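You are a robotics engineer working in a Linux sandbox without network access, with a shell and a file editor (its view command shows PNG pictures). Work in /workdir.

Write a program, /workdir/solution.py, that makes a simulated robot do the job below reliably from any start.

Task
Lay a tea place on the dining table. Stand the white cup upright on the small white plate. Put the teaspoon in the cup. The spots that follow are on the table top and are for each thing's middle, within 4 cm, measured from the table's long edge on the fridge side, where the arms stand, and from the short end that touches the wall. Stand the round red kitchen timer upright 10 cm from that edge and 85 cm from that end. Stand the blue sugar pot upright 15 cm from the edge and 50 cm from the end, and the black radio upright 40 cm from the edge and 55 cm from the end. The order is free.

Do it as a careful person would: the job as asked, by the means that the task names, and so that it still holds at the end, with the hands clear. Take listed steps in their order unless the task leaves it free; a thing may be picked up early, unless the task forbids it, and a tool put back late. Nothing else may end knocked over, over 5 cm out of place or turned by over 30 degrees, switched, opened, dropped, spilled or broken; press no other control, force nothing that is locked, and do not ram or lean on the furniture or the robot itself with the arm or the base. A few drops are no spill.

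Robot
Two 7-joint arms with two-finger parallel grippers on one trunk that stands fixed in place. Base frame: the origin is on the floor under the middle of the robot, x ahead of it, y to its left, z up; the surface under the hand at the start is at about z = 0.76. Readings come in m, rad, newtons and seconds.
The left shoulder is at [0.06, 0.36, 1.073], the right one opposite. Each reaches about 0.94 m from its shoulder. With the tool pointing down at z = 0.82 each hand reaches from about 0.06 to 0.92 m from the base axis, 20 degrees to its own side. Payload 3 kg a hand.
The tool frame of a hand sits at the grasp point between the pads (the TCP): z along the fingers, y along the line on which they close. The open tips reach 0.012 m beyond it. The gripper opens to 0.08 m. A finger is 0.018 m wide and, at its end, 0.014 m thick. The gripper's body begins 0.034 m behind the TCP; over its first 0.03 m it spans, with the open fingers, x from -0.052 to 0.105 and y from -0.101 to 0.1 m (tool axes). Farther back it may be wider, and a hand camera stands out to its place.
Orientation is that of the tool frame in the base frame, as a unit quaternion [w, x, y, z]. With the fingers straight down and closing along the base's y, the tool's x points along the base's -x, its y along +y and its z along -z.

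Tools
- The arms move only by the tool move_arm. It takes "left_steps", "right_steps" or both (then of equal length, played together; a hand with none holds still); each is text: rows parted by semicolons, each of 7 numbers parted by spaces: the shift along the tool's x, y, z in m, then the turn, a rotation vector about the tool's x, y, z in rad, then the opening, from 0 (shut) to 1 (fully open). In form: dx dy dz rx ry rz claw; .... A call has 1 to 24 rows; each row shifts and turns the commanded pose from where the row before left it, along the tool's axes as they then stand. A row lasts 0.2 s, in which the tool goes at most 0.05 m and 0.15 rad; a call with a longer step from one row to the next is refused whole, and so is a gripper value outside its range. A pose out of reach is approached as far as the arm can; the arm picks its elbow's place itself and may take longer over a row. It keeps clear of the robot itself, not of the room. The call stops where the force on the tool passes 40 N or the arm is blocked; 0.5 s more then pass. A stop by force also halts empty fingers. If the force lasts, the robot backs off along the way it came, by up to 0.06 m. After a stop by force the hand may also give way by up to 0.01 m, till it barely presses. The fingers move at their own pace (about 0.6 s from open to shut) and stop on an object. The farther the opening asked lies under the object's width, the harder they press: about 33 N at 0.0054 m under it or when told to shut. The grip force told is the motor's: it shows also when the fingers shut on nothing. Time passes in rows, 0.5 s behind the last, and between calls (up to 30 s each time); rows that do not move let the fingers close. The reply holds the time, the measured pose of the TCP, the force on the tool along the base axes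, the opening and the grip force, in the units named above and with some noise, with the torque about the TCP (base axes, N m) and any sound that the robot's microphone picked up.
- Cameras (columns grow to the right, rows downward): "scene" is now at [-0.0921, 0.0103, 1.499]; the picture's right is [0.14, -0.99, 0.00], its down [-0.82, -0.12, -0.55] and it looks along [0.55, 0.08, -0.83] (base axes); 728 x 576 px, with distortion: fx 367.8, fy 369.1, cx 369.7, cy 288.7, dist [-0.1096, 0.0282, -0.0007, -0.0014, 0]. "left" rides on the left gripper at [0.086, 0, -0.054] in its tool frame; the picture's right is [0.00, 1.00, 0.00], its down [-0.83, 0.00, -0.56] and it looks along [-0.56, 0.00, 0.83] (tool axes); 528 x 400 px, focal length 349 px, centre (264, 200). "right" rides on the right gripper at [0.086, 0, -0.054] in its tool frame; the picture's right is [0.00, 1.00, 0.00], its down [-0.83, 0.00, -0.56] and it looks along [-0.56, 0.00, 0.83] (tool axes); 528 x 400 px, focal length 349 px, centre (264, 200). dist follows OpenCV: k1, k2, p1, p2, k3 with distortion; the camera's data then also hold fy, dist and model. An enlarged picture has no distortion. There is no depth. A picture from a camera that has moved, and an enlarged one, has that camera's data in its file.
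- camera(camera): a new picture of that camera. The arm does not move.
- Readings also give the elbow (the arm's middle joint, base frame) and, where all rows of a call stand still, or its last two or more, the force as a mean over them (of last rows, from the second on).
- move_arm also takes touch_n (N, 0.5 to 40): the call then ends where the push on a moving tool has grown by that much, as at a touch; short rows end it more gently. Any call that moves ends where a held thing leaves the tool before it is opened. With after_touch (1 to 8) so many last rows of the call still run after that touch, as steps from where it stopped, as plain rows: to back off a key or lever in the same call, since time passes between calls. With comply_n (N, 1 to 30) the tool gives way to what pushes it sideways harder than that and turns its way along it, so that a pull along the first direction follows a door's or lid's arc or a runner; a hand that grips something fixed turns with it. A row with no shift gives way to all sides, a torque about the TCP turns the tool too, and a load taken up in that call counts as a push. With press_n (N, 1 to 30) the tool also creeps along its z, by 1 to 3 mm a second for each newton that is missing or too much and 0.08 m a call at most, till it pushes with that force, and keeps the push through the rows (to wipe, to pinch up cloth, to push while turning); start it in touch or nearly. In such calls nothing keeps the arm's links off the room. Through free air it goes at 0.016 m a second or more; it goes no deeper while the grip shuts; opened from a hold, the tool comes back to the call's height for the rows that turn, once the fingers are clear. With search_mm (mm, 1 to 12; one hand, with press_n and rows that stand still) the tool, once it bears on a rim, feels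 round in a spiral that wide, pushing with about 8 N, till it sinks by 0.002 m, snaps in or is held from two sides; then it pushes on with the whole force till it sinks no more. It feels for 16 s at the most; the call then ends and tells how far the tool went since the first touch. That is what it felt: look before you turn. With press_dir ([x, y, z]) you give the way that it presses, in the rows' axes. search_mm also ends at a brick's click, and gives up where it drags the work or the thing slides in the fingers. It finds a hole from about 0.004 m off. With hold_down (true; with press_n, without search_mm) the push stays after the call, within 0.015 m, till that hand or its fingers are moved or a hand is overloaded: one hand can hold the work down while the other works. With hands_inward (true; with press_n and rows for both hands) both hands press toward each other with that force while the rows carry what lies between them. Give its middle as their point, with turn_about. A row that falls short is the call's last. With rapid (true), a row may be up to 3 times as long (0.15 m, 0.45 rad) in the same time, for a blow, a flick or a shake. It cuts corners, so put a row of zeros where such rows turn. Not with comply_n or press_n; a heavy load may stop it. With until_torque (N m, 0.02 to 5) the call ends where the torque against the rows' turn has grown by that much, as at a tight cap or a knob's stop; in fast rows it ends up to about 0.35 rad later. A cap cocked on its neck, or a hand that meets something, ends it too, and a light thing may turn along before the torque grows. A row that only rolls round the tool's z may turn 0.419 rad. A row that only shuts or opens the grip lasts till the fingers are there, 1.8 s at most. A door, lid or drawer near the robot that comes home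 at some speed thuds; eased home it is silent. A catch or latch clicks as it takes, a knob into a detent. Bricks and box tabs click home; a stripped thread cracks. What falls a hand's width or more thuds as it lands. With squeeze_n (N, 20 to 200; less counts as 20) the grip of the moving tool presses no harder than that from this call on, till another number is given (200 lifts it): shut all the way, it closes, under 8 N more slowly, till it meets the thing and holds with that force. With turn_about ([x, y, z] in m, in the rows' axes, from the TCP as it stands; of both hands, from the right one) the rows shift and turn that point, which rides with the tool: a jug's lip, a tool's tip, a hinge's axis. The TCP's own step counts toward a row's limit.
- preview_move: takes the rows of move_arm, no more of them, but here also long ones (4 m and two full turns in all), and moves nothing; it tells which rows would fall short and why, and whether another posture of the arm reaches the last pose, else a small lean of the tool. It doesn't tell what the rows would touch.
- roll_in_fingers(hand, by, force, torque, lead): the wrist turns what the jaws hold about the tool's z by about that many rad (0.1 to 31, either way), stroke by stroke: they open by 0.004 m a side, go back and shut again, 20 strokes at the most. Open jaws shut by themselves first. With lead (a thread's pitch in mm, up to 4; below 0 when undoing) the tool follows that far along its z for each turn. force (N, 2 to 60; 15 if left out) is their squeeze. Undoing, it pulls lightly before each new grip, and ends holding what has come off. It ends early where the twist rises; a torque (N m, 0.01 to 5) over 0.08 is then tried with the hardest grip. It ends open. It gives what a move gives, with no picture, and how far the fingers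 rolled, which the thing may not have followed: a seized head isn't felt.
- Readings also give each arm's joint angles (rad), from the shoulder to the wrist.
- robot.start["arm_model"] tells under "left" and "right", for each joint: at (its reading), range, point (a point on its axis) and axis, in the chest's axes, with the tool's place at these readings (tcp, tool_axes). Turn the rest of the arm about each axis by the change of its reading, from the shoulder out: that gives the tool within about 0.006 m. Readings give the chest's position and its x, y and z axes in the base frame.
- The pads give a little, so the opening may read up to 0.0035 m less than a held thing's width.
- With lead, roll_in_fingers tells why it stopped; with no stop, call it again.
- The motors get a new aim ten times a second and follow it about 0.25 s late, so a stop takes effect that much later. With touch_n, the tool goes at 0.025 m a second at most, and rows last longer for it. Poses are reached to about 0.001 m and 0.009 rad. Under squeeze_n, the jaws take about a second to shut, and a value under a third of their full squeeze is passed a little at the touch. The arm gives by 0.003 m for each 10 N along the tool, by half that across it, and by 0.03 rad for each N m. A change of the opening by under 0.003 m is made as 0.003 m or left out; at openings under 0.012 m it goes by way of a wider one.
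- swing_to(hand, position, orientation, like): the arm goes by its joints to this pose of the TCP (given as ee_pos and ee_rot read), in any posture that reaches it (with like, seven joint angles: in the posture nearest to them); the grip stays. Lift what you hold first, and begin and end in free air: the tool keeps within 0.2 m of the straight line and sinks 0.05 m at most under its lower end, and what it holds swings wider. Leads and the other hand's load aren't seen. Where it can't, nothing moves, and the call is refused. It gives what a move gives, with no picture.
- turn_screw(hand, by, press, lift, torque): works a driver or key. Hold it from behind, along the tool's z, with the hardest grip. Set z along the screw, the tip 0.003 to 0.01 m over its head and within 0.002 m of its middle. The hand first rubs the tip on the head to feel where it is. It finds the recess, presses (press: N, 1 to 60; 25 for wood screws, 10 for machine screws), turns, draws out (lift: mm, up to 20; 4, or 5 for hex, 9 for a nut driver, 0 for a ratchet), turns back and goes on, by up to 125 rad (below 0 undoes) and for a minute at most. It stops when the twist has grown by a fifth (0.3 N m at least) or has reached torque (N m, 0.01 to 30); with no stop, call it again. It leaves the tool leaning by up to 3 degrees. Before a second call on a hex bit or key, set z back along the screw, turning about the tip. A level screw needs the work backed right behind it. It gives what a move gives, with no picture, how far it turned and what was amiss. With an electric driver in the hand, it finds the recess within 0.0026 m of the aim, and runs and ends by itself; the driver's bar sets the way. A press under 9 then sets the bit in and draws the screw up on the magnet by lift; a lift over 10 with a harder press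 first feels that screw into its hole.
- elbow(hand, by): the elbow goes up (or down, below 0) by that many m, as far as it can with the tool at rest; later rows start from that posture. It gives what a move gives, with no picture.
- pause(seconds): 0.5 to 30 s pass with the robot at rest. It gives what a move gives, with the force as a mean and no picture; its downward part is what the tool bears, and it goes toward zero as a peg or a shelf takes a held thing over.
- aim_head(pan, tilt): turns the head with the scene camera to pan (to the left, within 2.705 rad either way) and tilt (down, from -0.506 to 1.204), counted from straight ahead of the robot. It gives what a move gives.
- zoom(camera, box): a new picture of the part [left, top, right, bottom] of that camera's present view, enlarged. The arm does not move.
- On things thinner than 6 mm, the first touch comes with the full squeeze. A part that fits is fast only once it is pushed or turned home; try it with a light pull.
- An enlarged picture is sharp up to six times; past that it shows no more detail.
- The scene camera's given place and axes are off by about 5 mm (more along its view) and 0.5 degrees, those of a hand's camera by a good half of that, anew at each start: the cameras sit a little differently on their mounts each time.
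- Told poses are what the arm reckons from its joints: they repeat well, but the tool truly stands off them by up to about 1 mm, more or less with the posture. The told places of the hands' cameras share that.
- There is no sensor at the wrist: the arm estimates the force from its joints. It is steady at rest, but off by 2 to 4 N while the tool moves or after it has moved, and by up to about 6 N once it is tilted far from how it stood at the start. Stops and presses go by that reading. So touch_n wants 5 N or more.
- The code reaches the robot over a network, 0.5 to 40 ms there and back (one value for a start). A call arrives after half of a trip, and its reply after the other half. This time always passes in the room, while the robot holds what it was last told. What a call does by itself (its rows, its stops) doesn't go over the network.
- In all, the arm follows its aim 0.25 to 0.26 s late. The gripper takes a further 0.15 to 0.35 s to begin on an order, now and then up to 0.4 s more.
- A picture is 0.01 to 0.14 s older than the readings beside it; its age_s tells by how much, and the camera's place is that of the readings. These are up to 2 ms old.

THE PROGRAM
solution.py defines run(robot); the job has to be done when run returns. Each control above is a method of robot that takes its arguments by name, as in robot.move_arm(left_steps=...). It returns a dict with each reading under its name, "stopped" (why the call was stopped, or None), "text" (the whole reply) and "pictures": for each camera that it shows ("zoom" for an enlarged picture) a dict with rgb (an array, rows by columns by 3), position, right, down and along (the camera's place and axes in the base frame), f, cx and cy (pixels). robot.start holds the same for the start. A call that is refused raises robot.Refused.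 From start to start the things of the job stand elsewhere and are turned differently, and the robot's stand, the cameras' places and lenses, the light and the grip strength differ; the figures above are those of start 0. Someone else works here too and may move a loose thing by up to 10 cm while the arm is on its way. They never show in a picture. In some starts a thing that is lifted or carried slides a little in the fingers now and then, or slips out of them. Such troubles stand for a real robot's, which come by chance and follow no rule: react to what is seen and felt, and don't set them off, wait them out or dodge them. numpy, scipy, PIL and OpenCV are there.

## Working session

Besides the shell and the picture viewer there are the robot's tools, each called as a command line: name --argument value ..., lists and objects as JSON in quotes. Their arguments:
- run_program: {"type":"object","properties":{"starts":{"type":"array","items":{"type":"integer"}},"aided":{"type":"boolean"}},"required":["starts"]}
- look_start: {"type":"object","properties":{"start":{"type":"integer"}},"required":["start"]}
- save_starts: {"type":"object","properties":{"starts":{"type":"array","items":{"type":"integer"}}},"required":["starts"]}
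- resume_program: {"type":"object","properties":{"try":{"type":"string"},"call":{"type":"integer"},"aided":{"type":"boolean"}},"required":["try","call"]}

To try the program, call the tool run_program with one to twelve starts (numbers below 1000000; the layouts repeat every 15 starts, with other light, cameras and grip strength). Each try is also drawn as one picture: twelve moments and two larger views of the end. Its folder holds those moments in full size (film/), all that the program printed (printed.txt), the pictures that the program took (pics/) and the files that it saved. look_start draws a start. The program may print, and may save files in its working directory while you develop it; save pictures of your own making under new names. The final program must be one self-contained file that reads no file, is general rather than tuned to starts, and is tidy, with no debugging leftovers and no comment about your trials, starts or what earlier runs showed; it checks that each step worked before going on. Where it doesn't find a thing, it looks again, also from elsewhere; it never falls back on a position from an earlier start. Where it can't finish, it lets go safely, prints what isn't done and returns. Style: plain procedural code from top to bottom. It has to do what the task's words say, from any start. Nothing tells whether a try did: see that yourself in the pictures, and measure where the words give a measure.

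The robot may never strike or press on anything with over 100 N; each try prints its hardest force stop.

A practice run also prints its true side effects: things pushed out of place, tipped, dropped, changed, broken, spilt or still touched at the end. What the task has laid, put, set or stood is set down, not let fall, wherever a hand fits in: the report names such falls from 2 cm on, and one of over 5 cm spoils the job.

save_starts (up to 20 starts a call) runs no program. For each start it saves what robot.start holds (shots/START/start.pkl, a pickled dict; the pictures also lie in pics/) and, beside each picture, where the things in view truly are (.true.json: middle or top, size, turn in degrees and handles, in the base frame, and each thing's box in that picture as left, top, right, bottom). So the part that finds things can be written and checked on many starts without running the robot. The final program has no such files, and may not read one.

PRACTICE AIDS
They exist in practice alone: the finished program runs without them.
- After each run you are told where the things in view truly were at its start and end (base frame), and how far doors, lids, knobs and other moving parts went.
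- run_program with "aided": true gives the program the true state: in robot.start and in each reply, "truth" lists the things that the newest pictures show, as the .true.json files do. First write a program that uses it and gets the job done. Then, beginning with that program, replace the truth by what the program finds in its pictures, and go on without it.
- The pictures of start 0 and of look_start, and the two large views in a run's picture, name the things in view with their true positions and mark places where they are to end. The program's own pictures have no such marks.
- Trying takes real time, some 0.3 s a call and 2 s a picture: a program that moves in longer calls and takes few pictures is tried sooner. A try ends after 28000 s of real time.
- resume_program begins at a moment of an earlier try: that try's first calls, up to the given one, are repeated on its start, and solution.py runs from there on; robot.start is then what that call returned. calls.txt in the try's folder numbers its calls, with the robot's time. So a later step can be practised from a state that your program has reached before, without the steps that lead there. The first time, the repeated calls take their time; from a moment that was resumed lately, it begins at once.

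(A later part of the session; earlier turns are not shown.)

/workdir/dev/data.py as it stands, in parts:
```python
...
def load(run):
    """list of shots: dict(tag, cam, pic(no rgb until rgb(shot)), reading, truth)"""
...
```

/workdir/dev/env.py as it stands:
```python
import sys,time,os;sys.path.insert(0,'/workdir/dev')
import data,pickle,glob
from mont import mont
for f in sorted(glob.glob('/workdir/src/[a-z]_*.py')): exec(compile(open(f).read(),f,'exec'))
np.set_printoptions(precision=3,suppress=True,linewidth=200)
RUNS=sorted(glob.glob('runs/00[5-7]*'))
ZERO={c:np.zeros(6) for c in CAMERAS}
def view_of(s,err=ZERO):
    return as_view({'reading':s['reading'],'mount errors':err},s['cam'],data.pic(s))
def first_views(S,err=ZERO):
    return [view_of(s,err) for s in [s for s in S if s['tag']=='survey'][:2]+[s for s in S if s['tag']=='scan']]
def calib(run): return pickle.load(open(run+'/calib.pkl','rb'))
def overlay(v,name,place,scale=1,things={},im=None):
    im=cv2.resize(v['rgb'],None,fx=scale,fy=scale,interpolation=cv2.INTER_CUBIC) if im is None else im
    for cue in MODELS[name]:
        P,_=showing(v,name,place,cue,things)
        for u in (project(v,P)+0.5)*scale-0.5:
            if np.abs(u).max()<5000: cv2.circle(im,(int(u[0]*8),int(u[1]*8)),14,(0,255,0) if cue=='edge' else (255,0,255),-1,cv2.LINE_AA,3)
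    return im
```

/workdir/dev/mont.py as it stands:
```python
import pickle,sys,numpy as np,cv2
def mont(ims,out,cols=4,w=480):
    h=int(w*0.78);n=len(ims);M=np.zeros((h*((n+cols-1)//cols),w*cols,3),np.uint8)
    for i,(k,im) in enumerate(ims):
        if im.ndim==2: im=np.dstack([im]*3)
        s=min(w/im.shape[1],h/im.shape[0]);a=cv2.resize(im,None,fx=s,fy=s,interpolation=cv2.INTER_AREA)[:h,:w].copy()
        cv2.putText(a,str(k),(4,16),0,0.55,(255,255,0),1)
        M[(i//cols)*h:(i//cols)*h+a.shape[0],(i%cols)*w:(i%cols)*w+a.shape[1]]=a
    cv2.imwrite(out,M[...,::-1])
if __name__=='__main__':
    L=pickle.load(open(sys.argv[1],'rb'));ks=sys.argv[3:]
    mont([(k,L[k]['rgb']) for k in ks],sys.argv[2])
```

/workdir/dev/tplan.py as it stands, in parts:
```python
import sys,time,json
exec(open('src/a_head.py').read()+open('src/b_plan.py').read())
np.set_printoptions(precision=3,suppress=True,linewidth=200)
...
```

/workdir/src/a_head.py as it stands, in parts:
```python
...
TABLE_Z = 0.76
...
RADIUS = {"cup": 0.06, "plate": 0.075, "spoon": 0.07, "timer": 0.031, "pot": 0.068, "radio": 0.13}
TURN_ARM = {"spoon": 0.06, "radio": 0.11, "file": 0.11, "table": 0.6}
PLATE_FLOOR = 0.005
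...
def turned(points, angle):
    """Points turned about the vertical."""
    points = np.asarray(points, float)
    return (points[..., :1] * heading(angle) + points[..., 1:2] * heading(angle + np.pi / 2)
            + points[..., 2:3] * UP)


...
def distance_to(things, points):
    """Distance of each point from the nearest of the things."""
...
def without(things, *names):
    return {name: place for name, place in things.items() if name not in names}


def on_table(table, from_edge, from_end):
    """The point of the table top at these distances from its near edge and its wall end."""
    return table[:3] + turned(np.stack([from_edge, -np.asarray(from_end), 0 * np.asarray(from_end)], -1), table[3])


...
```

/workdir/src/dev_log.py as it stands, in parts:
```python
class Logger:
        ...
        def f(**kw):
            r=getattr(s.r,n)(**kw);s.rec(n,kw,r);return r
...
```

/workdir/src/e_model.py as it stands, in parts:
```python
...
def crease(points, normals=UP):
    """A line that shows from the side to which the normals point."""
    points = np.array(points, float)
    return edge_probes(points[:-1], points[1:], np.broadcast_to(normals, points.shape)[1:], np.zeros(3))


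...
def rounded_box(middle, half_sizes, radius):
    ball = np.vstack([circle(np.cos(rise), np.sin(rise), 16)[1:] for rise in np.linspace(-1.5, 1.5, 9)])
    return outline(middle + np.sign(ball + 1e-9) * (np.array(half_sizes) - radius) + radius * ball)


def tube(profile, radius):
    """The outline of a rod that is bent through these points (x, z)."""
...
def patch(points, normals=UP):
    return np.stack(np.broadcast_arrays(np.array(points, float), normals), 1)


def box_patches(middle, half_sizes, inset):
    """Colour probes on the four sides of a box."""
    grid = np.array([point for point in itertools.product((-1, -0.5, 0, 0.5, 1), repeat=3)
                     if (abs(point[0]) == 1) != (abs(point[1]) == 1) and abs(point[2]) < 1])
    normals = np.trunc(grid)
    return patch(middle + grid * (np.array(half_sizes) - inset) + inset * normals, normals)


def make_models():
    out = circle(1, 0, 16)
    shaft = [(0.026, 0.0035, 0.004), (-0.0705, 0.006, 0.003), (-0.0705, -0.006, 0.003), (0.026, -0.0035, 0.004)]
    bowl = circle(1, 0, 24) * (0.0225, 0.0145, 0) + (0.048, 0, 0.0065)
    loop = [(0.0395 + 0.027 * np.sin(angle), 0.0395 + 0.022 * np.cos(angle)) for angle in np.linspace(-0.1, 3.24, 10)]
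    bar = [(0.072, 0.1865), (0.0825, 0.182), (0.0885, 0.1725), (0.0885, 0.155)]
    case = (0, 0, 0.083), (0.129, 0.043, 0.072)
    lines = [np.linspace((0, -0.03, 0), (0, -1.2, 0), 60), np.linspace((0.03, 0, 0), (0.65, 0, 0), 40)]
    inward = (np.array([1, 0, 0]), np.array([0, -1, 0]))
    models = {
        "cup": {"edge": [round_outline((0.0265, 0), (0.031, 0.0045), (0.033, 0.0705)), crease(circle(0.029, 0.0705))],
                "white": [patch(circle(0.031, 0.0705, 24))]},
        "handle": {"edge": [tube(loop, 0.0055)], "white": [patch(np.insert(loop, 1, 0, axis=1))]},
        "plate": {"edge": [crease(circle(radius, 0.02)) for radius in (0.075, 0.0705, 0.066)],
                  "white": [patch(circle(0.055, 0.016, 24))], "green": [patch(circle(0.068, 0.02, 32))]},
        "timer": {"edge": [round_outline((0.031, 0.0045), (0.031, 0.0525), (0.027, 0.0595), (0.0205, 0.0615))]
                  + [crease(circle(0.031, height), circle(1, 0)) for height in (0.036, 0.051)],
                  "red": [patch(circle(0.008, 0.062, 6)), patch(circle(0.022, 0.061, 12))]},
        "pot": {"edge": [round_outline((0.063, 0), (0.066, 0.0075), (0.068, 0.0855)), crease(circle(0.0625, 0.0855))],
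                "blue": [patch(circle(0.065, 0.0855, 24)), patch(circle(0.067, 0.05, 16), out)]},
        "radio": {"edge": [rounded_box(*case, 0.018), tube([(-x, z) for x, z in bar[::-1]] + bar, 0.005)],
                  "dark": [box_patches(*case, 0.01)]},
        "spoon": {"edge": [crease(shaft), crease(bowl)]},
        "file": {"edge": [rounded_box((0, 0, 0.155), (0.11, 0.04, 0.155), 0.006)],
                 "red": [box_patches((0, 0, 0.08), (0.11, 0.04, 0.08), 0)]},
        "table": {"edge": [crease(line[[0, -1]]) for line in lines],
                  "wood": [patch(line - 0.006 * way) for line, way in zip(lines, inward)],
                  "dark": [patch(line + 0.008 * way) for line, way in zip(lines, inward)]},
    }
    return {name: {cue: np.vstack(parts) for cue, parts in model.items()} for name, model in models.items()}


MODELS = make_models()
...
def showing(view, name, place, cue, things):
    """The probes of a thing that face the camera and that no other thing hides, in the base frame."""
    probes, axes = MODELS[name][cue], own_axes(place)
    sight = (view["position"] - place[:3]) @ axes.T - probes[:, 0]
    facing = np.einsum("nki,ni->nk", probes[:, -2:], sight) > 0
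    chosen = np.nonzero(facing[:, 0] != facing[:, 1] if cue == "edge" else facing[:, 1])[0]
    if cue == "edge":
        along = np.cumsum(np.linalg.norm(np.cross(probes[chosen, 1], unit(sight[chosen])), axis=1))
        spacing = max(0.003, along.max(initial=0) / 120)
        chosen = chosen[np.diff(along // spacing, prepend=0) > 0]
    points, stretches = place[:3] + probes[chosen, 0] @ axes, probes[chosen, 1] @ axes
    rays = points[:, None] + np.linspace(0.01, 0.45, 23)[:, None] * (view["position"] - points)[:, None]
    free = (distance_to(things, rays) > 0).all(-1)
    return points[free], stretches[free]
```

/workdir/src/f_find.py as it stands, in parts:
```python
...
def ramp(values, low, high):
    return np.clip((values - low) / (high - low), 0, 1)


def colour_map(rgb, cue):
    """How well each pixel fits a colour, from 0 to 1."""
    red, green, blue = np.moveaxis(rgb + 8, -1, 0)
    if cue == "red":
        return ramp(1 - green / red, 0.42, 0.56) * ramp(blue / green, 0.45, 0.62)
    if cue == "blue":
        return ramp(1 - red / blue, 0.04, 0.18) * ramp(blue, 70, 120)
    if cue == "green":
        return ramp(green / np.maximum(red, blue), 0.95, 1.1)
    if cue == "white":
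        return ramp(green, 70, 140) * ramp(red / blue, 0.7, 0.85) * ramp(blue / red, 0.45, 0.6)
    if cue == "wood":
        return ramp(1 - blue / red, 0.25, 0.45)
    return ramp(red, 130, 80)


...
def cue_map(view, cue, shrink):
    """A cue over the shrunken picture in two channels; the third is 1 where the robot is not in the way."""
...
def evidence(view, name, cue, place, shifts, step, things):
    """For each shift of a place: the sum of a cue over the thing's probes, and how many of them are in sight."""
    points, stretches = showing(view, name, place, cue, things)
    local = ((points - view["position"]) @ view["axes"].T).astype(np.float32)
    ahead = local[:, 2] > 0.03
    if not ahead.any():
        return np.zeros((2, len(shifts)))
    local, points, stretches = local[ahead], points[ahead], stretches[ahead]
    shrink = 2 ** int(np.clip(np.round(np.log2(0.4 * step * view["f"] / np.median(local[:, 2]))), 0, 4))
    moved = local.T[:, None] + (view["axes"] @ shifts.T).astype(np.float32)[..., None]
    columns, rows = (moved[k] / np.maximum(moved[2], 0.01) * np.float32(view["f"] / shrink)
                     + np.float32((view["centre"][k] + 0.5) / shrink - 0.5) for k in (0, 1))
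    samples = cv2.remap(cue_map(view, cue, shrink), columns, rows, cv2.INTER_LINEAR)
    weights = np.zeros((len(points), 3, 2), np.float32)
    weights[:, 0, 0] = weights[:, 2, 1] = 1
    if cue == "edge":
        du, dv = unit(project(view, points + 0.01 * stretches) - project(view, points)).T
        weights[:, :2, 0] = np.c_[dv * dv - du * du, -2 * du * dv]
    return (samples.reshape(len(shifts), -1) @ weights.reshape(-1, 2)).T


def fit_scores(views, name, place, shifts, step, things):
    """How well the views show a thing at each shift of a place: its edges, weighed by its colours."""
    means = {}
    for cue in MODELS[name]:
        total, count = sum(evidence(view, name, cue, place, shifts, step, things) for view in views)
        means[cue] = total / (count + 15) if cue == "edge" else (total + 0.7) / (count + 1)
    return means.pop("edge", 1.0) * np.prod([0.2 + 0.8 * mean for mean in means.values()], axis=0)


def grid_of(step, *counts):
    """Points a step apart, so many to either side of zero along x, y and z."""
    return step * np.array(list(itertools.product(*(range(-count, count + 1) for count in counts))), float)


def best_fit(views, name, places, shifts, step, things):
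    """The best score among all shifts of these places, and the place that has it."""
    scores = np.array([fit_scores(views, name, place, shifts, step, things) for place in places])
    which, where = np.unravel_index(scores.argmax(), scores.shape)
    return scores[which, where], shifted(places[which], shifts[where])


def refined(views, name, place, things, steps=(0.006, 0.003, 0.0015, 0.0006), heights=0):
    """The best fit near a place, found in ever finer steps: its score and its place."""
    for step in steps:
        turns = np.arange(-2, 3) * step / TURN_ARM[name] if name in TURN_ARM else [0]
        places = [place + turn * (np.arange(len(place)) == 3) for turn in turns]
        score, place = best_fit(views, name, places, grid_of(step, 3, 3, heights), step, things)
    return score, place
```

View /workdir/pics/a.png

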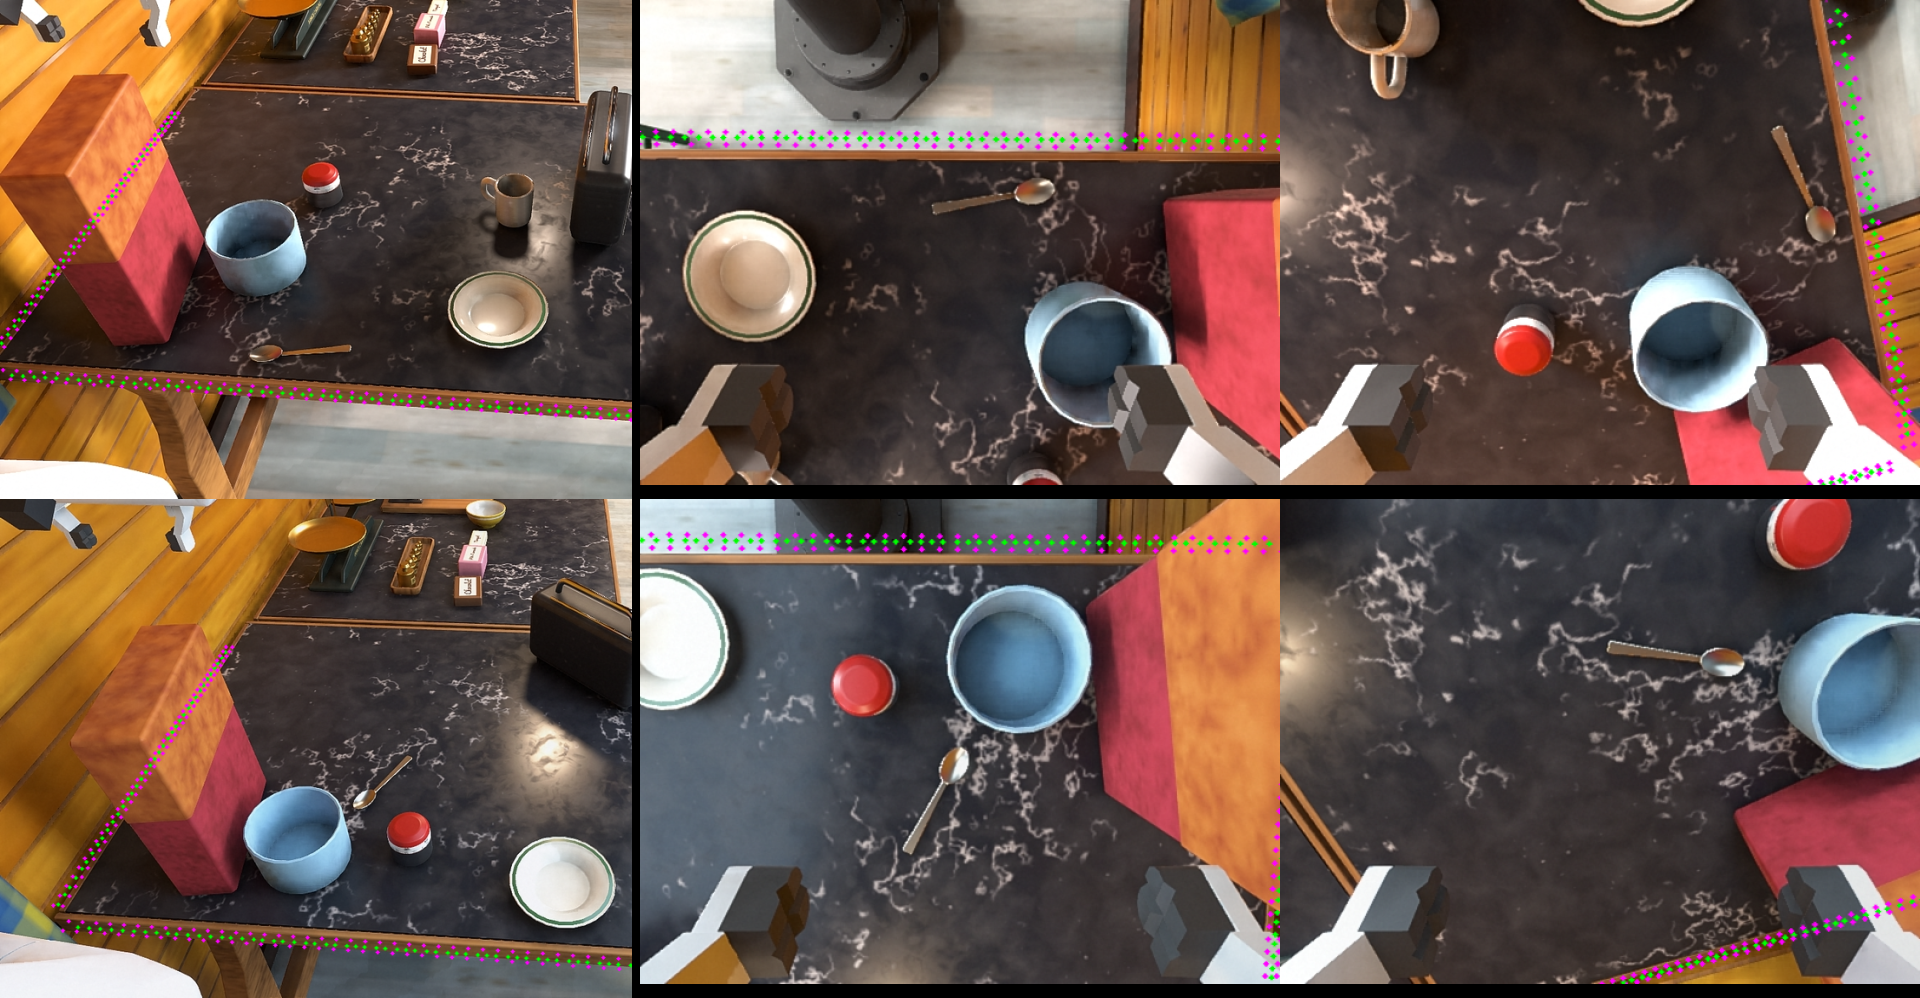

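View /workdir/start0/pics/000_scene.png

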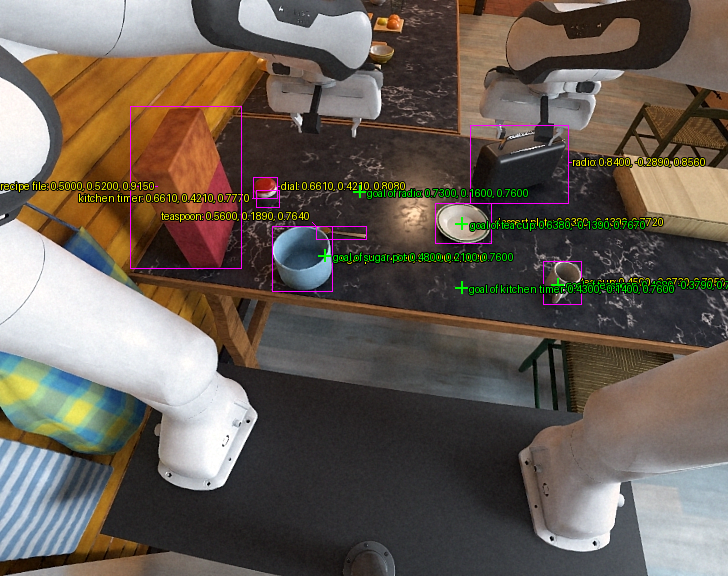

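```bash
cd /workdir && ls start0 start0/pics runs/007_start29 pics; cat start0/pics/000_scene.json | tr -d ' \n' | cut -c1-1500; echo; cat runs/007_start29/printed.txt | head -30 | cut -c1-400; cat dev/base.py | head -30
```

```text
pics:
a.png
h0.png
m0.png
m1.png
m2.png
m3.png
z.png
z2.png

runs/007_start29:
calib.pkl
calls.txt
film
film.png
log.pkl
out.txt
pics
printed.txt
solution.py

start0:
pics

start0/pics:
000_left.json
000_left.png
000_right.json
000_right.png
000_scene.json
000_scene.png
{"position":[-0.0921,0.0103,1.499],"right":[0.1419,-0.9899,0.0],"down":[-0.8238,-0.1181,-0.5544],"along":[0.5488,0.0787,-0.8323],"f":367.8,"cx":369.7,"cy":288.7,"fy":369.1,"dist":[-0.1096,0.0282,-0.0007,-0.0014,0],"model":"radial","age_s":0.039}

left: []
import numpy as np, cv2, pickle, time
from scipy.spatial.transform import Rotation as Rot
def qR(q): return Rot.from_quat([q[1],q[2],q[3],q[0]]).as_matrix()
def down(yaw=0.0):
    return Rot.from_euler('z',yaw).as_matrix()@np.diag([-1.,1,-1])
def rows(p0,R0,p1,R1,claw,step=0.045,turn=0.14):
    rv=Rot.from_matrix(R0.T@R1).as_rotvec()
    n=max(1,int(np.ceil(max(np.linalg.norm(p1-p0)/step,np.linalg.norm(rv)/turn))))
    out=[];R=R0
    for i in range(n):
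        out.append([*(R.T@(p1-p0)/n),*(rv/n),claw]); R=R@Rot.from_rotvec(rv/n).as_matrix()
    return out
def txt(r): return ';'.join(' '.join('%.5f'%v for v in x) for x in r)
def project(pic,P):
    P=np.asarray(P,float)-pic['position']
    z=P@pic['along'];x=P@pic['right']/z;y=P@pic['down']/z
    if 'dist' in pic and pic['dist'] is not None:
        k1,k2,p1,p2,k3=pic['dist'];r=x*x+y*y;k=1+r*(k1+r*(k2+r*k3))
        x,y=x*k+2*p1*x*y+p2*(r+2*x*x),y*k+p1*(r+2*y*y)+2*p2*x*y
    return np.stack([pic['f']*x+pic['cx'],pic.get('fy',pic['f'])*y+pic['cy']],-1)
```

```bash
cd /workdir && export OMP_NUM_THREADS=1; cat > /tmp/t1.py <<'E'
import sys;sys.path.insert(0,'/workdir/dev')
from env import *
for run in RUNS:
    S=data.load(run);e=calib(run);V=first_views(S,e);T=S[5]['truth']['table'][0];t=time.time()
    sc,p=best_fit(V,'table',[np.array([0.35,0.7,TABLE_Z,a]) for a in np.arange(-6,7)*0.02],grid_of(0.008,20,20,0),0.008,{})
    s2,q=refined(V,'table',p,{})
    s3,r=refined(V,'table',p,{'file':S[5]['truth']['file'][0]})
    print(run[5:],T[:2],'%.2f'%sc,p-T,'%.2f'%s2,(q-T)*1000,'%.2f'%s3,(r-T)*1000,'%.1fs'%(time.time()-t))
E
python /tmp/t1.py
```

```text
005_start1 [0.33 0.66] 0.21 [0.004 0.2   0.    0.02 ] 0.33 [ 18.7 205.4   0.    7. ] 0.38 [ 18.7 205.4   0.    7. ] 2.2s
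005_start15 [0.33 0.71] 0.24 [0.02 0.11 0.   0.  ] 0.38 [ 21.2 101.6   0.    4. ] 0.44 [ 21.8 110.3   0.    3.5] 2.2s
005_start17 [0.28 0.71] 0.31 [0.022 0.11  0.    0.   ] 0.38 [ 21.1 106.7   0.    5. ] 0.44 [ 21.7 134.3   0.    4. ] 2.0s
006_start3 [0.28 0.66] 0.24 [0.022 0.2   0.    0.   ] 0.26 [ 22.3 209.    0.    1. ] 0.29 [ 22.3 209.    0.    1. ] 2.3s
006_start4 [0.28 0.66] 0.31 [0.022 0.2   0.    0.   ] 0.40 [ 18.1 205.1   0.    6.5] 0.44 [ 18.1 205.1   0.    6.5] 2.2s
006_start5 [0.33 0.71] 0.24 [0.02  0.102 0.    0.   ] 0.29 [ 24.8 112.8   0.   -1.5] 0.33 [ 24.2 113.7   0.   -0.5] 2.2s
006_start6 [0.33 0.71] 0.30 [0.02  0.142 0.    0.   ] 0.40 [ 22.1 169.9   0.    1.5] 0.45 [ 22.1 119.2   0.    1.5] 2.1s
006_start7 [0.33 0.71] 0.25 [0.02 0.11 0.   0.  ] 0.38 [ 22.1 110.3   0.    2.5] 0.44 [ 22.1 110.3   0.    2.5] 2.0s
006_start8 [0.38 0.76] 0.40 [0.026 0.1   0.    0.   ] 0.43 [ 22.7 130.3   0.    2. ] 0.50 [23.3 99.4  0.   1. ] 2.2s
007_start18 [0.28 0.66] 0.22 [0.022 0.2   0.    0.   ] 0.23 [ 21.4 199.7   0.    3.5] 0.26 [ 21.4 199.4   0.    3.5] 2.4s
007_start21 [0.33 0.71] 0.23 [0.02  0.118 0.    0.   ] 0.34 [ 20. 112.   0.   5.] 0.38 [ 20.6 131.5   0.    4. ] 2.3s
007_start23 [0.38 0.76] 0.37 [0.026 0.1   0.    0.   ] 0.43 [ 21.8 116.2   0.    3. ] 0.51 [21.2 91.3  0.   4. ] 2.2s
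007_start24 [0.38 0.76] 0.44 [0.026 0.1   0.    0.   ] 0.49 [ 25.1 118.6   0.   -1. ] 0.56 [ 25.1 115.3   0.   -1. ] 2.1s
007_start25 [0.33 0.71] 0.27 [ 0.02 -0.01  0.    0.  ] 0.40 [23.3 -9.4  0.   0.5] 0.50 [23.6 -8.5  0.   0. ] 2.1s
007_start26 [0.33 0.66] 0.26 [0.028 0.2   0.    0.   ] 0.37 [ 22.3 203.6   0.    3. ] 0.42 [ 22.6 203.6   0.    2.5] 2.3s
007_start27 [0.28 0.71] 0.30 [0.022 0.15  0.    0.   ] 0.34 [ 23.8 171.9   0.    0.5] 0.39 [ 22.  173.1   0.    2.5] 2.2s
007_start28 [0.33 0.66] 0.30 [0.028 0.2   0.    0.   ] 0.42 [ 24.4 204.8   0.    0. ] 0.46 [ 25.9 206.6   0.   -1.5] 1.9s
007_start29 [0.38 0.76] 0.37 [ 0.026 -0.004  0.     0.   ] 0.49 [ 22.1 -10.    0.    2.5] 0.58 [ 20.9 -10.6   0.    3.5] 2.0s
```

```bash
cd /workdir && python - <<'E'
s=open('src/e_model.py').read()
a=s.index('    lines = [np.linspace');b=s.index('    models = {')
s=s[:a]+s[b:]
a=s.index('        "table": {');b=s.index('    }\n    return {name')
s=s[:a]+'''        "long edge": marble_border((0.022, -0.05, 0), (0.022, -1.2, 0), (1, 0, 0)),
        "wall end": marble_border((0.04, -0.01, 0), (0.70, -0.01, 0), (0, -1, 0)),
'''+s[b:]
s=s.replace('''def make_models''','''def marble_border(start, end, inward):
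    """A line along which the table's marble meets its wooden rim."""
    line, inward = np.linspace(start, end, 60), np.array(inward)
    return {"edge": [crease([start, end])], "wood": [patch(line - 0.005 * inward)], "dark": [patch(line + 0.008 * inward)]}


def make_models''')
open('src/e_model.py','w').write(s)
s=open('src/a_head.py').read()
s=s.replace('"table": 0.6}','"long edge": 0.6}')
open('src/a_head.py','w').write(s)
s=open('src/f_find.py').read().rstrip()+'\n'
s+='''

def find_table(views, things):
    """The table's near corner at the wall and its turn, from its long edge and its end; None if either doesn't show."""
    guesses = [np.array([0.35, 0.7, TABLE_Z, turn]) for turn in np.arange(-15, 16) * 0.015]
    _, corner = best_fit(views, "long edge", guesses, grid_of(0.006, 40, 0, 0), 0.006, things)
    edge_score, corner = refined(views, "long edge", corner, things)
    for step, count in ((0.005, 60), (0.001, 8)):
        end_score, corner = best_fit(views, "wall end", [corner], turned(grid_of(step, 0, count, 0), corner[3]), step, things)
    STAT[:] = edge_score, end_score
    return corner if min(edge_score, end_score) > 0.1 else None
'''
open('src/f_find.py','w').write(s)
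E
export OMP_NUM_THREADS=1; cat > /tmp/t1.py <<'E'
import sys;sys.path.insert(0,'/workdir/dev')
from env import *
for run in RUNS:
    S=data.load(run);e=calib(run);V=first_views(S,e);T=S[5]['truth']['table'][0];t=time.time();o=[]
    for th in ({},{'file':S[5]['truth']['file'][0]}):
        q=find_table(V,th);o+=[np.array(STAT),None if q is None else np.round((on_table(q,0.2,0.6)-on_table(T,0.2,0.6))[:2]*1000),None if q is None else round(q[3]*1000)]
    print(run[5:],T[:2],*o,'%.1fs'%(time.time()-t))
E
python /tmp/t1.py
```

```text
005_start1 [0.33 0.66] [0.37  0.094] None None [0.407 0.39 ] [ 2. -5.] 6 1.5s
005_start15 [0.33 0.71] [0.47  0.083] None None [0.482 0.41 ] [ 2. -4.] 4 1.4s
005_start17 [0.28 0.71] [0.455 0.124] [ 2. -5.] 4 [0.476 0.395] [ 2. -5.] 4 1.7s
006_start3 [0.28 0.66] [0.291 0.155] [  1. 220.] 2 [0.315 0.262] [ 1. -1.] 2 1.5s
006_start4 [0.28 0.66] [0.456 0.163] [ -0. 217.] 6 [0.494 0.391] [ 1. -5.] 6 1.5s
006_start5 [0.33 0.71] [0.349 0.098] None None [0.357 0.452] [ 2. -4.] -2 1.6s
006_start6 [0.33 0.71] [0.446 0.038] None None [0.459 0.332] [ 1. -4.] 0 1.6s
006_start7 [0.33 0.71] [0.458 0.162] [  1. 230.] 2 [0.476 0.407] [ 2. -2.] 2 1.7s
006_start8 [0.38 0.76] [0.502 0.058] None None [0.51  0.365] [ 2. -4.] 0 1.7s
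007_start18 [0.28 0.66] [0.255 0.064] None None [0.278 0.246] [ 2. -5.] -2 1.7s
007_start21 [0.33 0.71] [0.384 0.102] [  0. 232.] 5 [0.395 0.449] [ 1. -3.] 5 1.6s
007_start23 [0.38 0.76] [0.514 0.041] None None [0.519 0.322] [ 2. -5.] 2 1.7s
007_start24 [0.38 0.76] [0.572 0.046] None None [0.577 0.252] [ 2. -1.] -2 1.7s
007_start25 [0.33 0.71] [0.497 0.079] None None [0.516 0.403] [1. 0.] 0 1.8s
007_start26 [0.33 0.66] [0.42  0.151] [  2. 214.] 2 [0.464 0.373] [ 3. -4.] 2 1.7s
007_start27 [0.28 0.71] [0.381 0.091] None None [0.401 0.331] [2. 0.] 0 1.4s
007_start28 [0.33 0.66] [0.444 0.13 ] [  3. 216.] -1 [0.477 0.338] [ 3. -5.] -1 1.6s
007_start29 [0.38 0.76] [0.592 0.123] [ 1. -1.] 2 [0.598 0.42 ] [ 1. -1.] 2 1.7s
```

```bash
cd /workdir && python - <<'E'
s=open('src/e_model.py').read()
s=s.replace("(0.022, -0.05, 0), (0.022, -1.2, 0)","(0.019, -0.05, 0), (0.019, -1.2, 0)").replace("(0.04, -0.01, 0), (0.70, -0.01, 0)","(0.04, -0.013, 0), (0.70, -0.013, 0)")
open('src/e_model.py','w').write(s)
s=open('src/f_find.py').read()
s=s.replace('''

def find_table''','''

def sightings(views, name, table, things):
    """The best fits of a thing anywhere on the table, as (score, place), the best first."""
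    turns = {"spoon": np.arange(40) * np.pi / 20, "radio": np.arange(24) * np.pi / 24, "file": np.arange(20) * np.pi / 20}
    tiles = [on_table(table, x, y) for x, y in itertools.product(np.arange(0.1, 0.7, 0.19), np.arange(0.12, 1.5, 0.19))]
    rough = [best_fit(views, name, [np.r_[tile, turn] for turn in turns.get(name, [0])], grid_of(0.008, 12, 12, 0), 0.008, {})
             for tile in tiles]
    return sorted((refined(views, name, place, things) for _, place in sorted(rough, key=score_of)[-6:]), key=score_of)[::-1]


def find_table''').replace('''def best_fit''','''def score_of(fit):
    return fit[0]


def best_fit''')
open('src/f_find.py','w').write(s)
E
cat > dev/tglob.py <<'E'
from env import *
mode=sys.argv[1];names=sys.argv[3:]
for run in RUNS[int(sys.argv[2])::2]:
    S=data.load(run);e=calib(run);sv=[s for s in S if s['tag']=='survey']
    k={'all':0,'first':0,'mid':2*(len(sv)//4)}[mode]
    V=first_views(S,e) if mode=='all' else [view_of(s,e) for s in sv[k:k+2]]
    T=S[8]['truth'] if k==0 else sv[k+1]['truth'];o=[];t=time.time()
    for n in names:
        th={m:q[0] for m,q in T.items() if m not in(n,'table','spoon')};p=T[n][0]
        if n=='plate': th.pop('cup') if np.linalg.norm(th['cup'][:2]-p[:2])>0.05 else 0
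        R=sightings(V,n,T['table'][0],th)
        d=[np.linalg.norm(q[:2]-p[:2]) for _,q in R]
        good=[(s,x) for (s,_),x in zip(R,d) if x<0.012];bad=[s for (s,_),x in zip(R,d) if x>0.04];mid=[s for (s,_),x in zip(R,d) if 0.012<=x<=0.04]
        o.append('%s %s/%.2f%s'%(n,'%.2f(%.0f)'%(good[0][0],good[0][1]*1000) if good else 'MISS[%.2f]'%refined(V,n,p,th,steps=(0.0015,0.0006))[0],max(bad+[0]),'!' if d[0]>0.012 else ''))
    print('%-12s'%run[5:],'  '.join(o),'%.0fs'%(time.time()-t),flush=True)
E
export OMP_NUM_THREADS=1; for k in 0 1; do python dev/tglob.py first $k file radio pot plate timer cup spoon > /tmp/o$k & done; wait; cat /tmp/o0 /tmp/o1
```

```text
005_start1   file 0.52(1)/0.24  radio 0.30(2)/0.21  pot 0.29(2)/0.07  plate 0.48(1)/0.07  timer 0.47(1)/0.25  cup 0.53(1)/0.19  spoon MISS[0.49]/0.45! 12s
005_start17  file 0.54(1)/0.27  radio 0.41(3)/0.22  pot 0.40(2)/0.08  plate 0.54(1)/0.05  timer 0.47(1)/0.24  cup 0.50(1)/0.20  spoon MISS[0.45]/0.44! 12s
006_start4   file 0.52(2)/0.27  radio 0.50(1)/0.26  pot 0.44(3)/0.11  plate 0.47(1)/0.06  timer 0.54(2)/0.25  cup 0.47(2)/0.18  spoon 0.52(2)/0.44 12s
006_start6   file 0.51(2)/0.24  radio 0.42(3)/0.24  pot 0.31(1)/0.07  plate 0.56(2)/0.07  timer 0.43(2)/0.25  cup 0.50(5)/0.19  spoon MISS[0.49]/0.46! 13s
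006_start8   file 0.53(2)/0.25  radio 0.36(2)/0.25  pot 0.40(2)/0.07  plate 0.41(0)/0.05  timer 0.45(2)/0.23  cup 0.49(2)/0.16  spoon MISS[0.45]/0.45! 13s
007_start21  file 0.54(1)/0.26  radio 0.43(2)/0.25  pot 0.32(1)/0.07  plate 0.50(1)/0.08  timer 0.44(1)/0.25  cup 0.46(3)/0.21  spoon MISS[0.46]/0.45! 12s
007_start24  file 0.49(3)/0.32  radio 0.40(1)/0.28  pot 0.24(1)/0.11  plate 0.14(1)/0.08  timer 0.45(1)/0.23  cup 0.51(2)/0.20  spoon 0.55(1)/0.45 12s
007_start26  file 0.53(2)/0.25  radio 0.32(2)/0.23  pot 0.36(1)/0.09  plate 0.53(1)/0.05  timer 0.37(1)/0.24  cup 0.50(2)/0.20  spoon 0.60(2)/0.46 13s
007_start28  file 0.52(3)/0.26  radio 0.43(3)/0.26  pot 0.36(2)/0.10  plate 0.49(0)/0.05  timer 0.46(2)/0.28  cup 0.54(2)/0.23  spoon MISS[0.59]/0.47! 12s
005_start15  file 0.53(1)/0.25  radio 0.49(2)/0.21  pot 0.39(1)/0.07  plate 0.47(2)/0.08  timer 0.39(1)/0.24  cup 0.49(2)/0.23  spoon 0.53(2)/0.46 12s
006_start3   file 0.51(2)/0.25  radio 0.41(2)/0.24  pot 0.33(1)/0.08  plate 0.49(1)/0.07  timer 0.41(0)/0.27  cup 0.50(2)/0.20  spoon MISS[0.56]/0.45! 12s
006_start5   file 0.52(3)/0.07  radio 0.35(4)/0.21  pot 0.39(1)/0.09  plate 0.50(0)/0.04  timer 0.44(1)/0.23  cup 0.53(1)/0.21  spoon 0.57(1)/0.46 12s
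006_start7   file 0.53(3)/0.24  radio 0.40(1)/0.28  pot 0.40(1)/0.07  plate 0.54(1)/0.07  timer 0.47(1)/0.16  cup 0.43(1)/0.20  spoon MISS[0.44]/0.45! 13s
007_start18  file 0.53(2)/0.25  radio 0.46(2)/0.24  pot 0.29(2)/0.11  plate 0.50(1)/0.06  timer 0.43(2)/0.23  cup 0.52(1)/0.28  spoon MISS[0.56]/0.48! 12s
007_start23  file 0.54(1)/0.27  radio 0.38(2)/0.29  pot 0.41(1)/0.07  plate 0.51(1)/0.07  timer 0.48(1)/0.22  cup 0.50(1)/0.17  spoon MISS[0.46]/0.45! 12s
007_start25  file 0.50(4)/0.25  radio 0.32(1)/0.23  pot 0.43(1)/0.10  plate 0.49(0)/0.06  timer 0.49(1)/0.26  cup 0.56(1)/0.17  spoon 0.48(3)/0.45 12s
007_start27  file 0.51(3)/0.13  radio 0.44(1)/0.28  pot 0.24(1)/0.08  plate 0.47(1)/0.05  timer 0.44(1)/0.32  cup 0.53(1)/0.18  spoon MISS[0.54]/0.45! 12s
007_start29  file 0.52(3)/0.27  radio 0.46(1)/0.23  pot 0.25(0)/0.08  plate 0.39(0)/0.10  timer 0.46(1)/0.17  cup 0.41(2)/0.17  spoon 0.53(1)/0.46 13s
```

```bash
cd /workdir && python - <<'E'
s=open('src/e_model.py').read()
s=s.replace('''"spoon": {"edge": [crease(shaft), crease(bowl)]},''','''"spoon": {"edge": [crease(shaft)], "edge of bowl": [crease(bowl)]},''')
s=s.replace('''"radio": {"edge": [rounded_box(*case, 0.018), tube([(-x, z) for x, z in bar[::-1]] + bar, 0.005)],
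                  "dark": [box_patches(*case, 0.01)]},''','''"radio": {"edge": [rounded_box(*case, 0.018)], "dark": [box_patches(*case, 0.01)],
                  "edge of bar": [tube([(-x, z) for x, z in bar[::-1]] + bar, 0.005)]},''')
s=s.replace('if cue == "edge" else facing','if "edge" in cue else facing').replace('    if cue == "edge":\n        along','    if "edge" in cue:\n        along')
open('src/e_model.py','w').write(s)
s=open('src/f_find.py').read()
s=s.replace("ramp(green / np.maximum(red, blue), 0.95, 1.1)","ramp(green ** 2 / (red * blue), 1.05, 1.3)")
s=s.replace("cv2.remap(cue_map(view, cue, shrink)","cv2.remap(cue_map(view, cue.split()[0], shrink)").replace('    if cue == "edge":\n        du','    if "edge" in cue:\n        du')
a=s.index('    means = {}');b=s.index('def grid_of')
s=s[:a]+'''    edges, colours = [], []
    for cue in MODELS[name]:
        total, count = sum(evidence(view, name, cue, place, shifts, step, things) for view in views)
        if "edge" in cue:
            edges.append(np.maximum(total, 0.01) / (count + 15))
        else:
            colours.append(0.2 + 0.8 * (total + 0.7) / (count + 1))
    return np.prod(edges, axis=0) ** (1 / len(edges)) * np.prod(colours, axis=0)


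'''+s[b:]
a=s.index('def sightings');b=s.index('def find_table')
s=s[:a]+'''def sightings(views, name, table, things):
    """The best fits of a thing on the free parts of the table, as (score, place), the best first."""
    turns = {"spoon": np.arange(40) * np.pi / 20, "radio": np.arange(24) * np.pi / 24, "file": np.arange(20) * np.pi / 20}
    solid, grid, rough = without(things, "plate") if name == "cup" else things, grid_of(0.008, 12, 12, 0), []
    for tile in on_table(table, *np.reshape(np.meshgrid(np.arange(4) * 0.18 + 0.11, np.arange(8) * 0.18 + 0.12), (2, -1))):
        shifts = grid[distance_to(solid, tile + grid) > min(RADIUS[name], 0.04) - 0.04 * (name == "spoon") - 0.01]
        if len(shifts):
            rough.append(best_fit(views, name, [np.r_[tile, turn] for turn in turns.get(name, [0])], shifts, 0.008, {}))
    return sorted((refined(views, name, place, things) for _, place in sorted(rough, key=score_of)[-6:]), key=score_of)[::-1]


'''+s[b:]
s=s.replace('min(RADIUS[name], 0.04) - 0.04 * (name == "spoon") - 0.01','BLOCKS[name][0][3] - 0.005')
open('src/f_find.py','w').write(s)
E
export OMP_NUM_THREADS=1; for k in 0 1; do python dev/tglob.py first $k file radio pot plate timer cup spoon > /tmp/o$k & done; wait; cat /tmp/o0 /tmp/o1
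```

```text
005_start1   file 0.52(1)/0.24  radio 0.31(3)/0.21  pot 0.29(2)/0.06  plate 0.55(1)/0.07  timer 0.47(1)/0.11  cup 0.53(2)/0.19  spoon MISS[0.43]/0.38! 15s
005_start17  file 0.55(1)/0.27  radio 0.35(6)/0.24  pot 0.40(1)/0.04  plate 0.56(1)/0.10  timer 0.47(1)/0.27  cup 0.50(1)/0.20  spoon MISS[0.38]/0.37! 15s
006_start4   file 0.52(2)/0.27  radio 0.48(2)/0.27  pot 0.44(2)/0.08  plate 0.51(1)/0.06  timer 0.54(2)/0.27  cup 0.47(2)/0.16  spoon MISS[0.44]/0.38! 15s
006_start6   file 0.51(2)/0.24  radio 0.41(7)/0.24  pot 0.31(1)/0.06  plate 0.56(2)/0.09  timer 0.43(2)/0.26  cup 0.50(5)/0.19  spoon MISS[0.42]/0.39! 17s
006_start8   file 0.53(2)/0.25  radio 0.36(2)/0.20  pot 0.40(1)/0.04  plate 0.52(1)/0.05  timer 0.45(1)/0.30  cup 0.49(1)/0.19  spoon MISS[0.31]/0.38! 16s
007_start21  file 0.54(1)/0.26  radio 0.42(6)/0.25  pot 0.31(1)/0.04  plate 0.54(1)/0.07  timer 0.44(1)/0.27  cup 0.46(3)/0.19  spoon MISS[0.40]/0.39! 14s
007_start24  file 0.49(3)/0.32  radio 0.37(1)/0.19  pot 0.24(1)/0.05  plate 0.37(1)/0.07  timer 0.45(1)/0.29  cup 0.51(2)/0.20  spoon 0.47(2)/0.38 14s
007_start26  file 0.53(2)/0.25  radio 0.32(2)/0.23  pot 0.36(2)/0.03  plate 0.53(1)/0.11  timer 0.37(1)/0.27  cup 0.50(2)/0.17  spoon 0.55(2)/0.38 15s
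007_start28  file 0.52(3)/0.25  radio 0.43(3)/0.21  pot 0.36(2)/0.04  plate 0.51(0)/0.08  timer 0.46(2)/0.25  cup 0.55(2)/0.15  spoon 0.54(1)/0.38 16s
005_start15  file 0.53(1)/0.25  radio 0.46(1)/0.19  pot 0.39(1)/0.04  plate 0.50(2)/0.06  timer 0.39(1)/0.27  cup 0.49(2)/0.19  spoon 0.41(2)/0.38 14s
006_start3   file 0.51(2)/0.25  radio 0.41(1)/0.24  pot 0.33(1)/0.04  plate 0.52(1)/0.06  timer 0.41(0)/0.28  cup 0.50(2)/0.20  spoon 0.48(1)/0.37 15s
006_start5   file 0.52(3)/0.26  radio 0.33(3)/0.22  pot 0.39(1)/0.04  plate 0.54(0)/0.09  timer 0.44(1)/0.13  cup 0.53(1)/0.18  spoon 0.49(2)/0.39 15s
006_start7   file 0.54(2)/0.24  radio 0.38(2)/0.27  pot 0.40(1)/0.06  plate 0.54(1)/0.07  timer 0.47(1)/0.25  cup 0.44(1)/0.20  spoon MISS[0.38]/0.39! 14s
007_start18  file 0.53(2)/0.25  radio 0.44(2)/0.24  pot 0.29(2)/0.11  plate 0.54(1)/0.08  timer 0.43(2)/0.28  cup 0.52(2)/0.18  spoon 0.49(1)/0.37 16s
007_start23  file 0.54(2)/0.27  radio 0.37(3)/0.21  pot 0.41(1)/0.05  plate 0.52(1)/0.07  timer 0.47(1)/0.29  cup 0.50(1)/0.16  spoon MISS[0.31]/0.38! 16s
007_start25  file 0.50(4)/0.25  radio 0.31(1)/0.22  pot 0.43(1)/0.04  plate 0.54(1)/0.05  timer 0.49(1)/0.30  cup 0.56(1)/0.17  spoon MISS[0.41]/0.39! 14s
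007_start27  file 0.52(3)/0.25  radio 0.42(2)/0.24  pot 0.24(1)/0.04  plate 0.53(1)/0.08  timer 0.44(1)/0.27  cup 0.54(1)/0.18  spoon MISS[0.44]/0.38! 15s
007_start29  file 0.52(3)/0.27  radio 0.43(0)/0.20  pot 0.25(0)/0.04  plate 0.54(0)/0.04  timer 0.46(1)/0.13  cup 0.41(2)/0.16  spoon MISS[0.46]/0.37! 15s
```

```bash
cd /workdir && export OMP_NUM_THREADS=1; python - <<'E'
import sys;sys.path.insert(0,'dev')
from env import *
ims=[]
for run in ['runs/006_start8']:
    S=data.load(run);e=calib(run);V=first_views(S,e)[:2];T=S[8]['truth'];I=[v['rgb'].copy() for v in V]
    for n in ['spoon','timer','radio']:
        th={m:q[0] for m,q in T.items() if m not in(n,'table','spoon')}
        R=sightings(V,n,T['table'][0],th);print(n,[(round(s,2),q) for s,q in R])
        for s,q in R[:6 if n=='spoon' else 2]:
            for v,im in zip(V,I): overlay(v,n,q,things=th,im=im)
    ims+=[('',im) for im in I]
    for k in (1,2):
        m=cue_map(V[0],'edge',k);ims.append((k,(255*np.hypot(m[...,0],m[...,1])).astype(np.uint8)))
mont(ims,'pics/a.png',2,800)
E
```

```text
spoon [(np.float64(0.38), array([1.131, 0.164, 0.76 , 4.669])), (np.float64(0.38), array([1.131, 0.164, 0.76 , 4.669])), (np.float64(0.37), array([1.131, 0.041, 0.76 , 1.621])), (np.float64(0.35), array([1.131, 0.377, 0.76 , 1.611])), (np.float64(0.33), array([1.132, 0.599, 0.76 , 4.694])), (np.float64(0.29), array([ 1.124, -0.178,  0.76 ,  1.521]))]
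timer [(np.float32(0.45), array([0.709, 0.364, 0.76 , 0.   ])), (np.float32(0.45), array([0.709, 0.363, 0.76 , 0.   ])), (np.float64(0.3), array([0.536, 0.654, 0.76 , 0.   ])), (np.float32(0.16), array([0.443, 0.548, 0.76 , 0.   ])), (np.float64(0.15), array([0.669, 0.589, 0.76 , 0.   ])), (np.float32(0.06), array([ 0.546, -0.722,  0.76 ,  0.   ]))]
radio [(np.float32(0.36), array([ 0.767, -0.227,  0.76 ,  0.177])), (np.float32(0.36), array([ 0.767, -0.227,  0.76 ,  0.177])), (np.float32(0.2), array([ 0.76 , -0.492,  0.76 , -0.005])), (np.float32(0.2), array([ 0.567, -0.628,  0.76 ,  1.579])), (np.float32(0.19), array([ 0.634, -0.6  ,  0.76 ,  1.574])), (np.float32(0.14), array([ 0.43 , -0.529,  0.76 ,  1.552]))]
```

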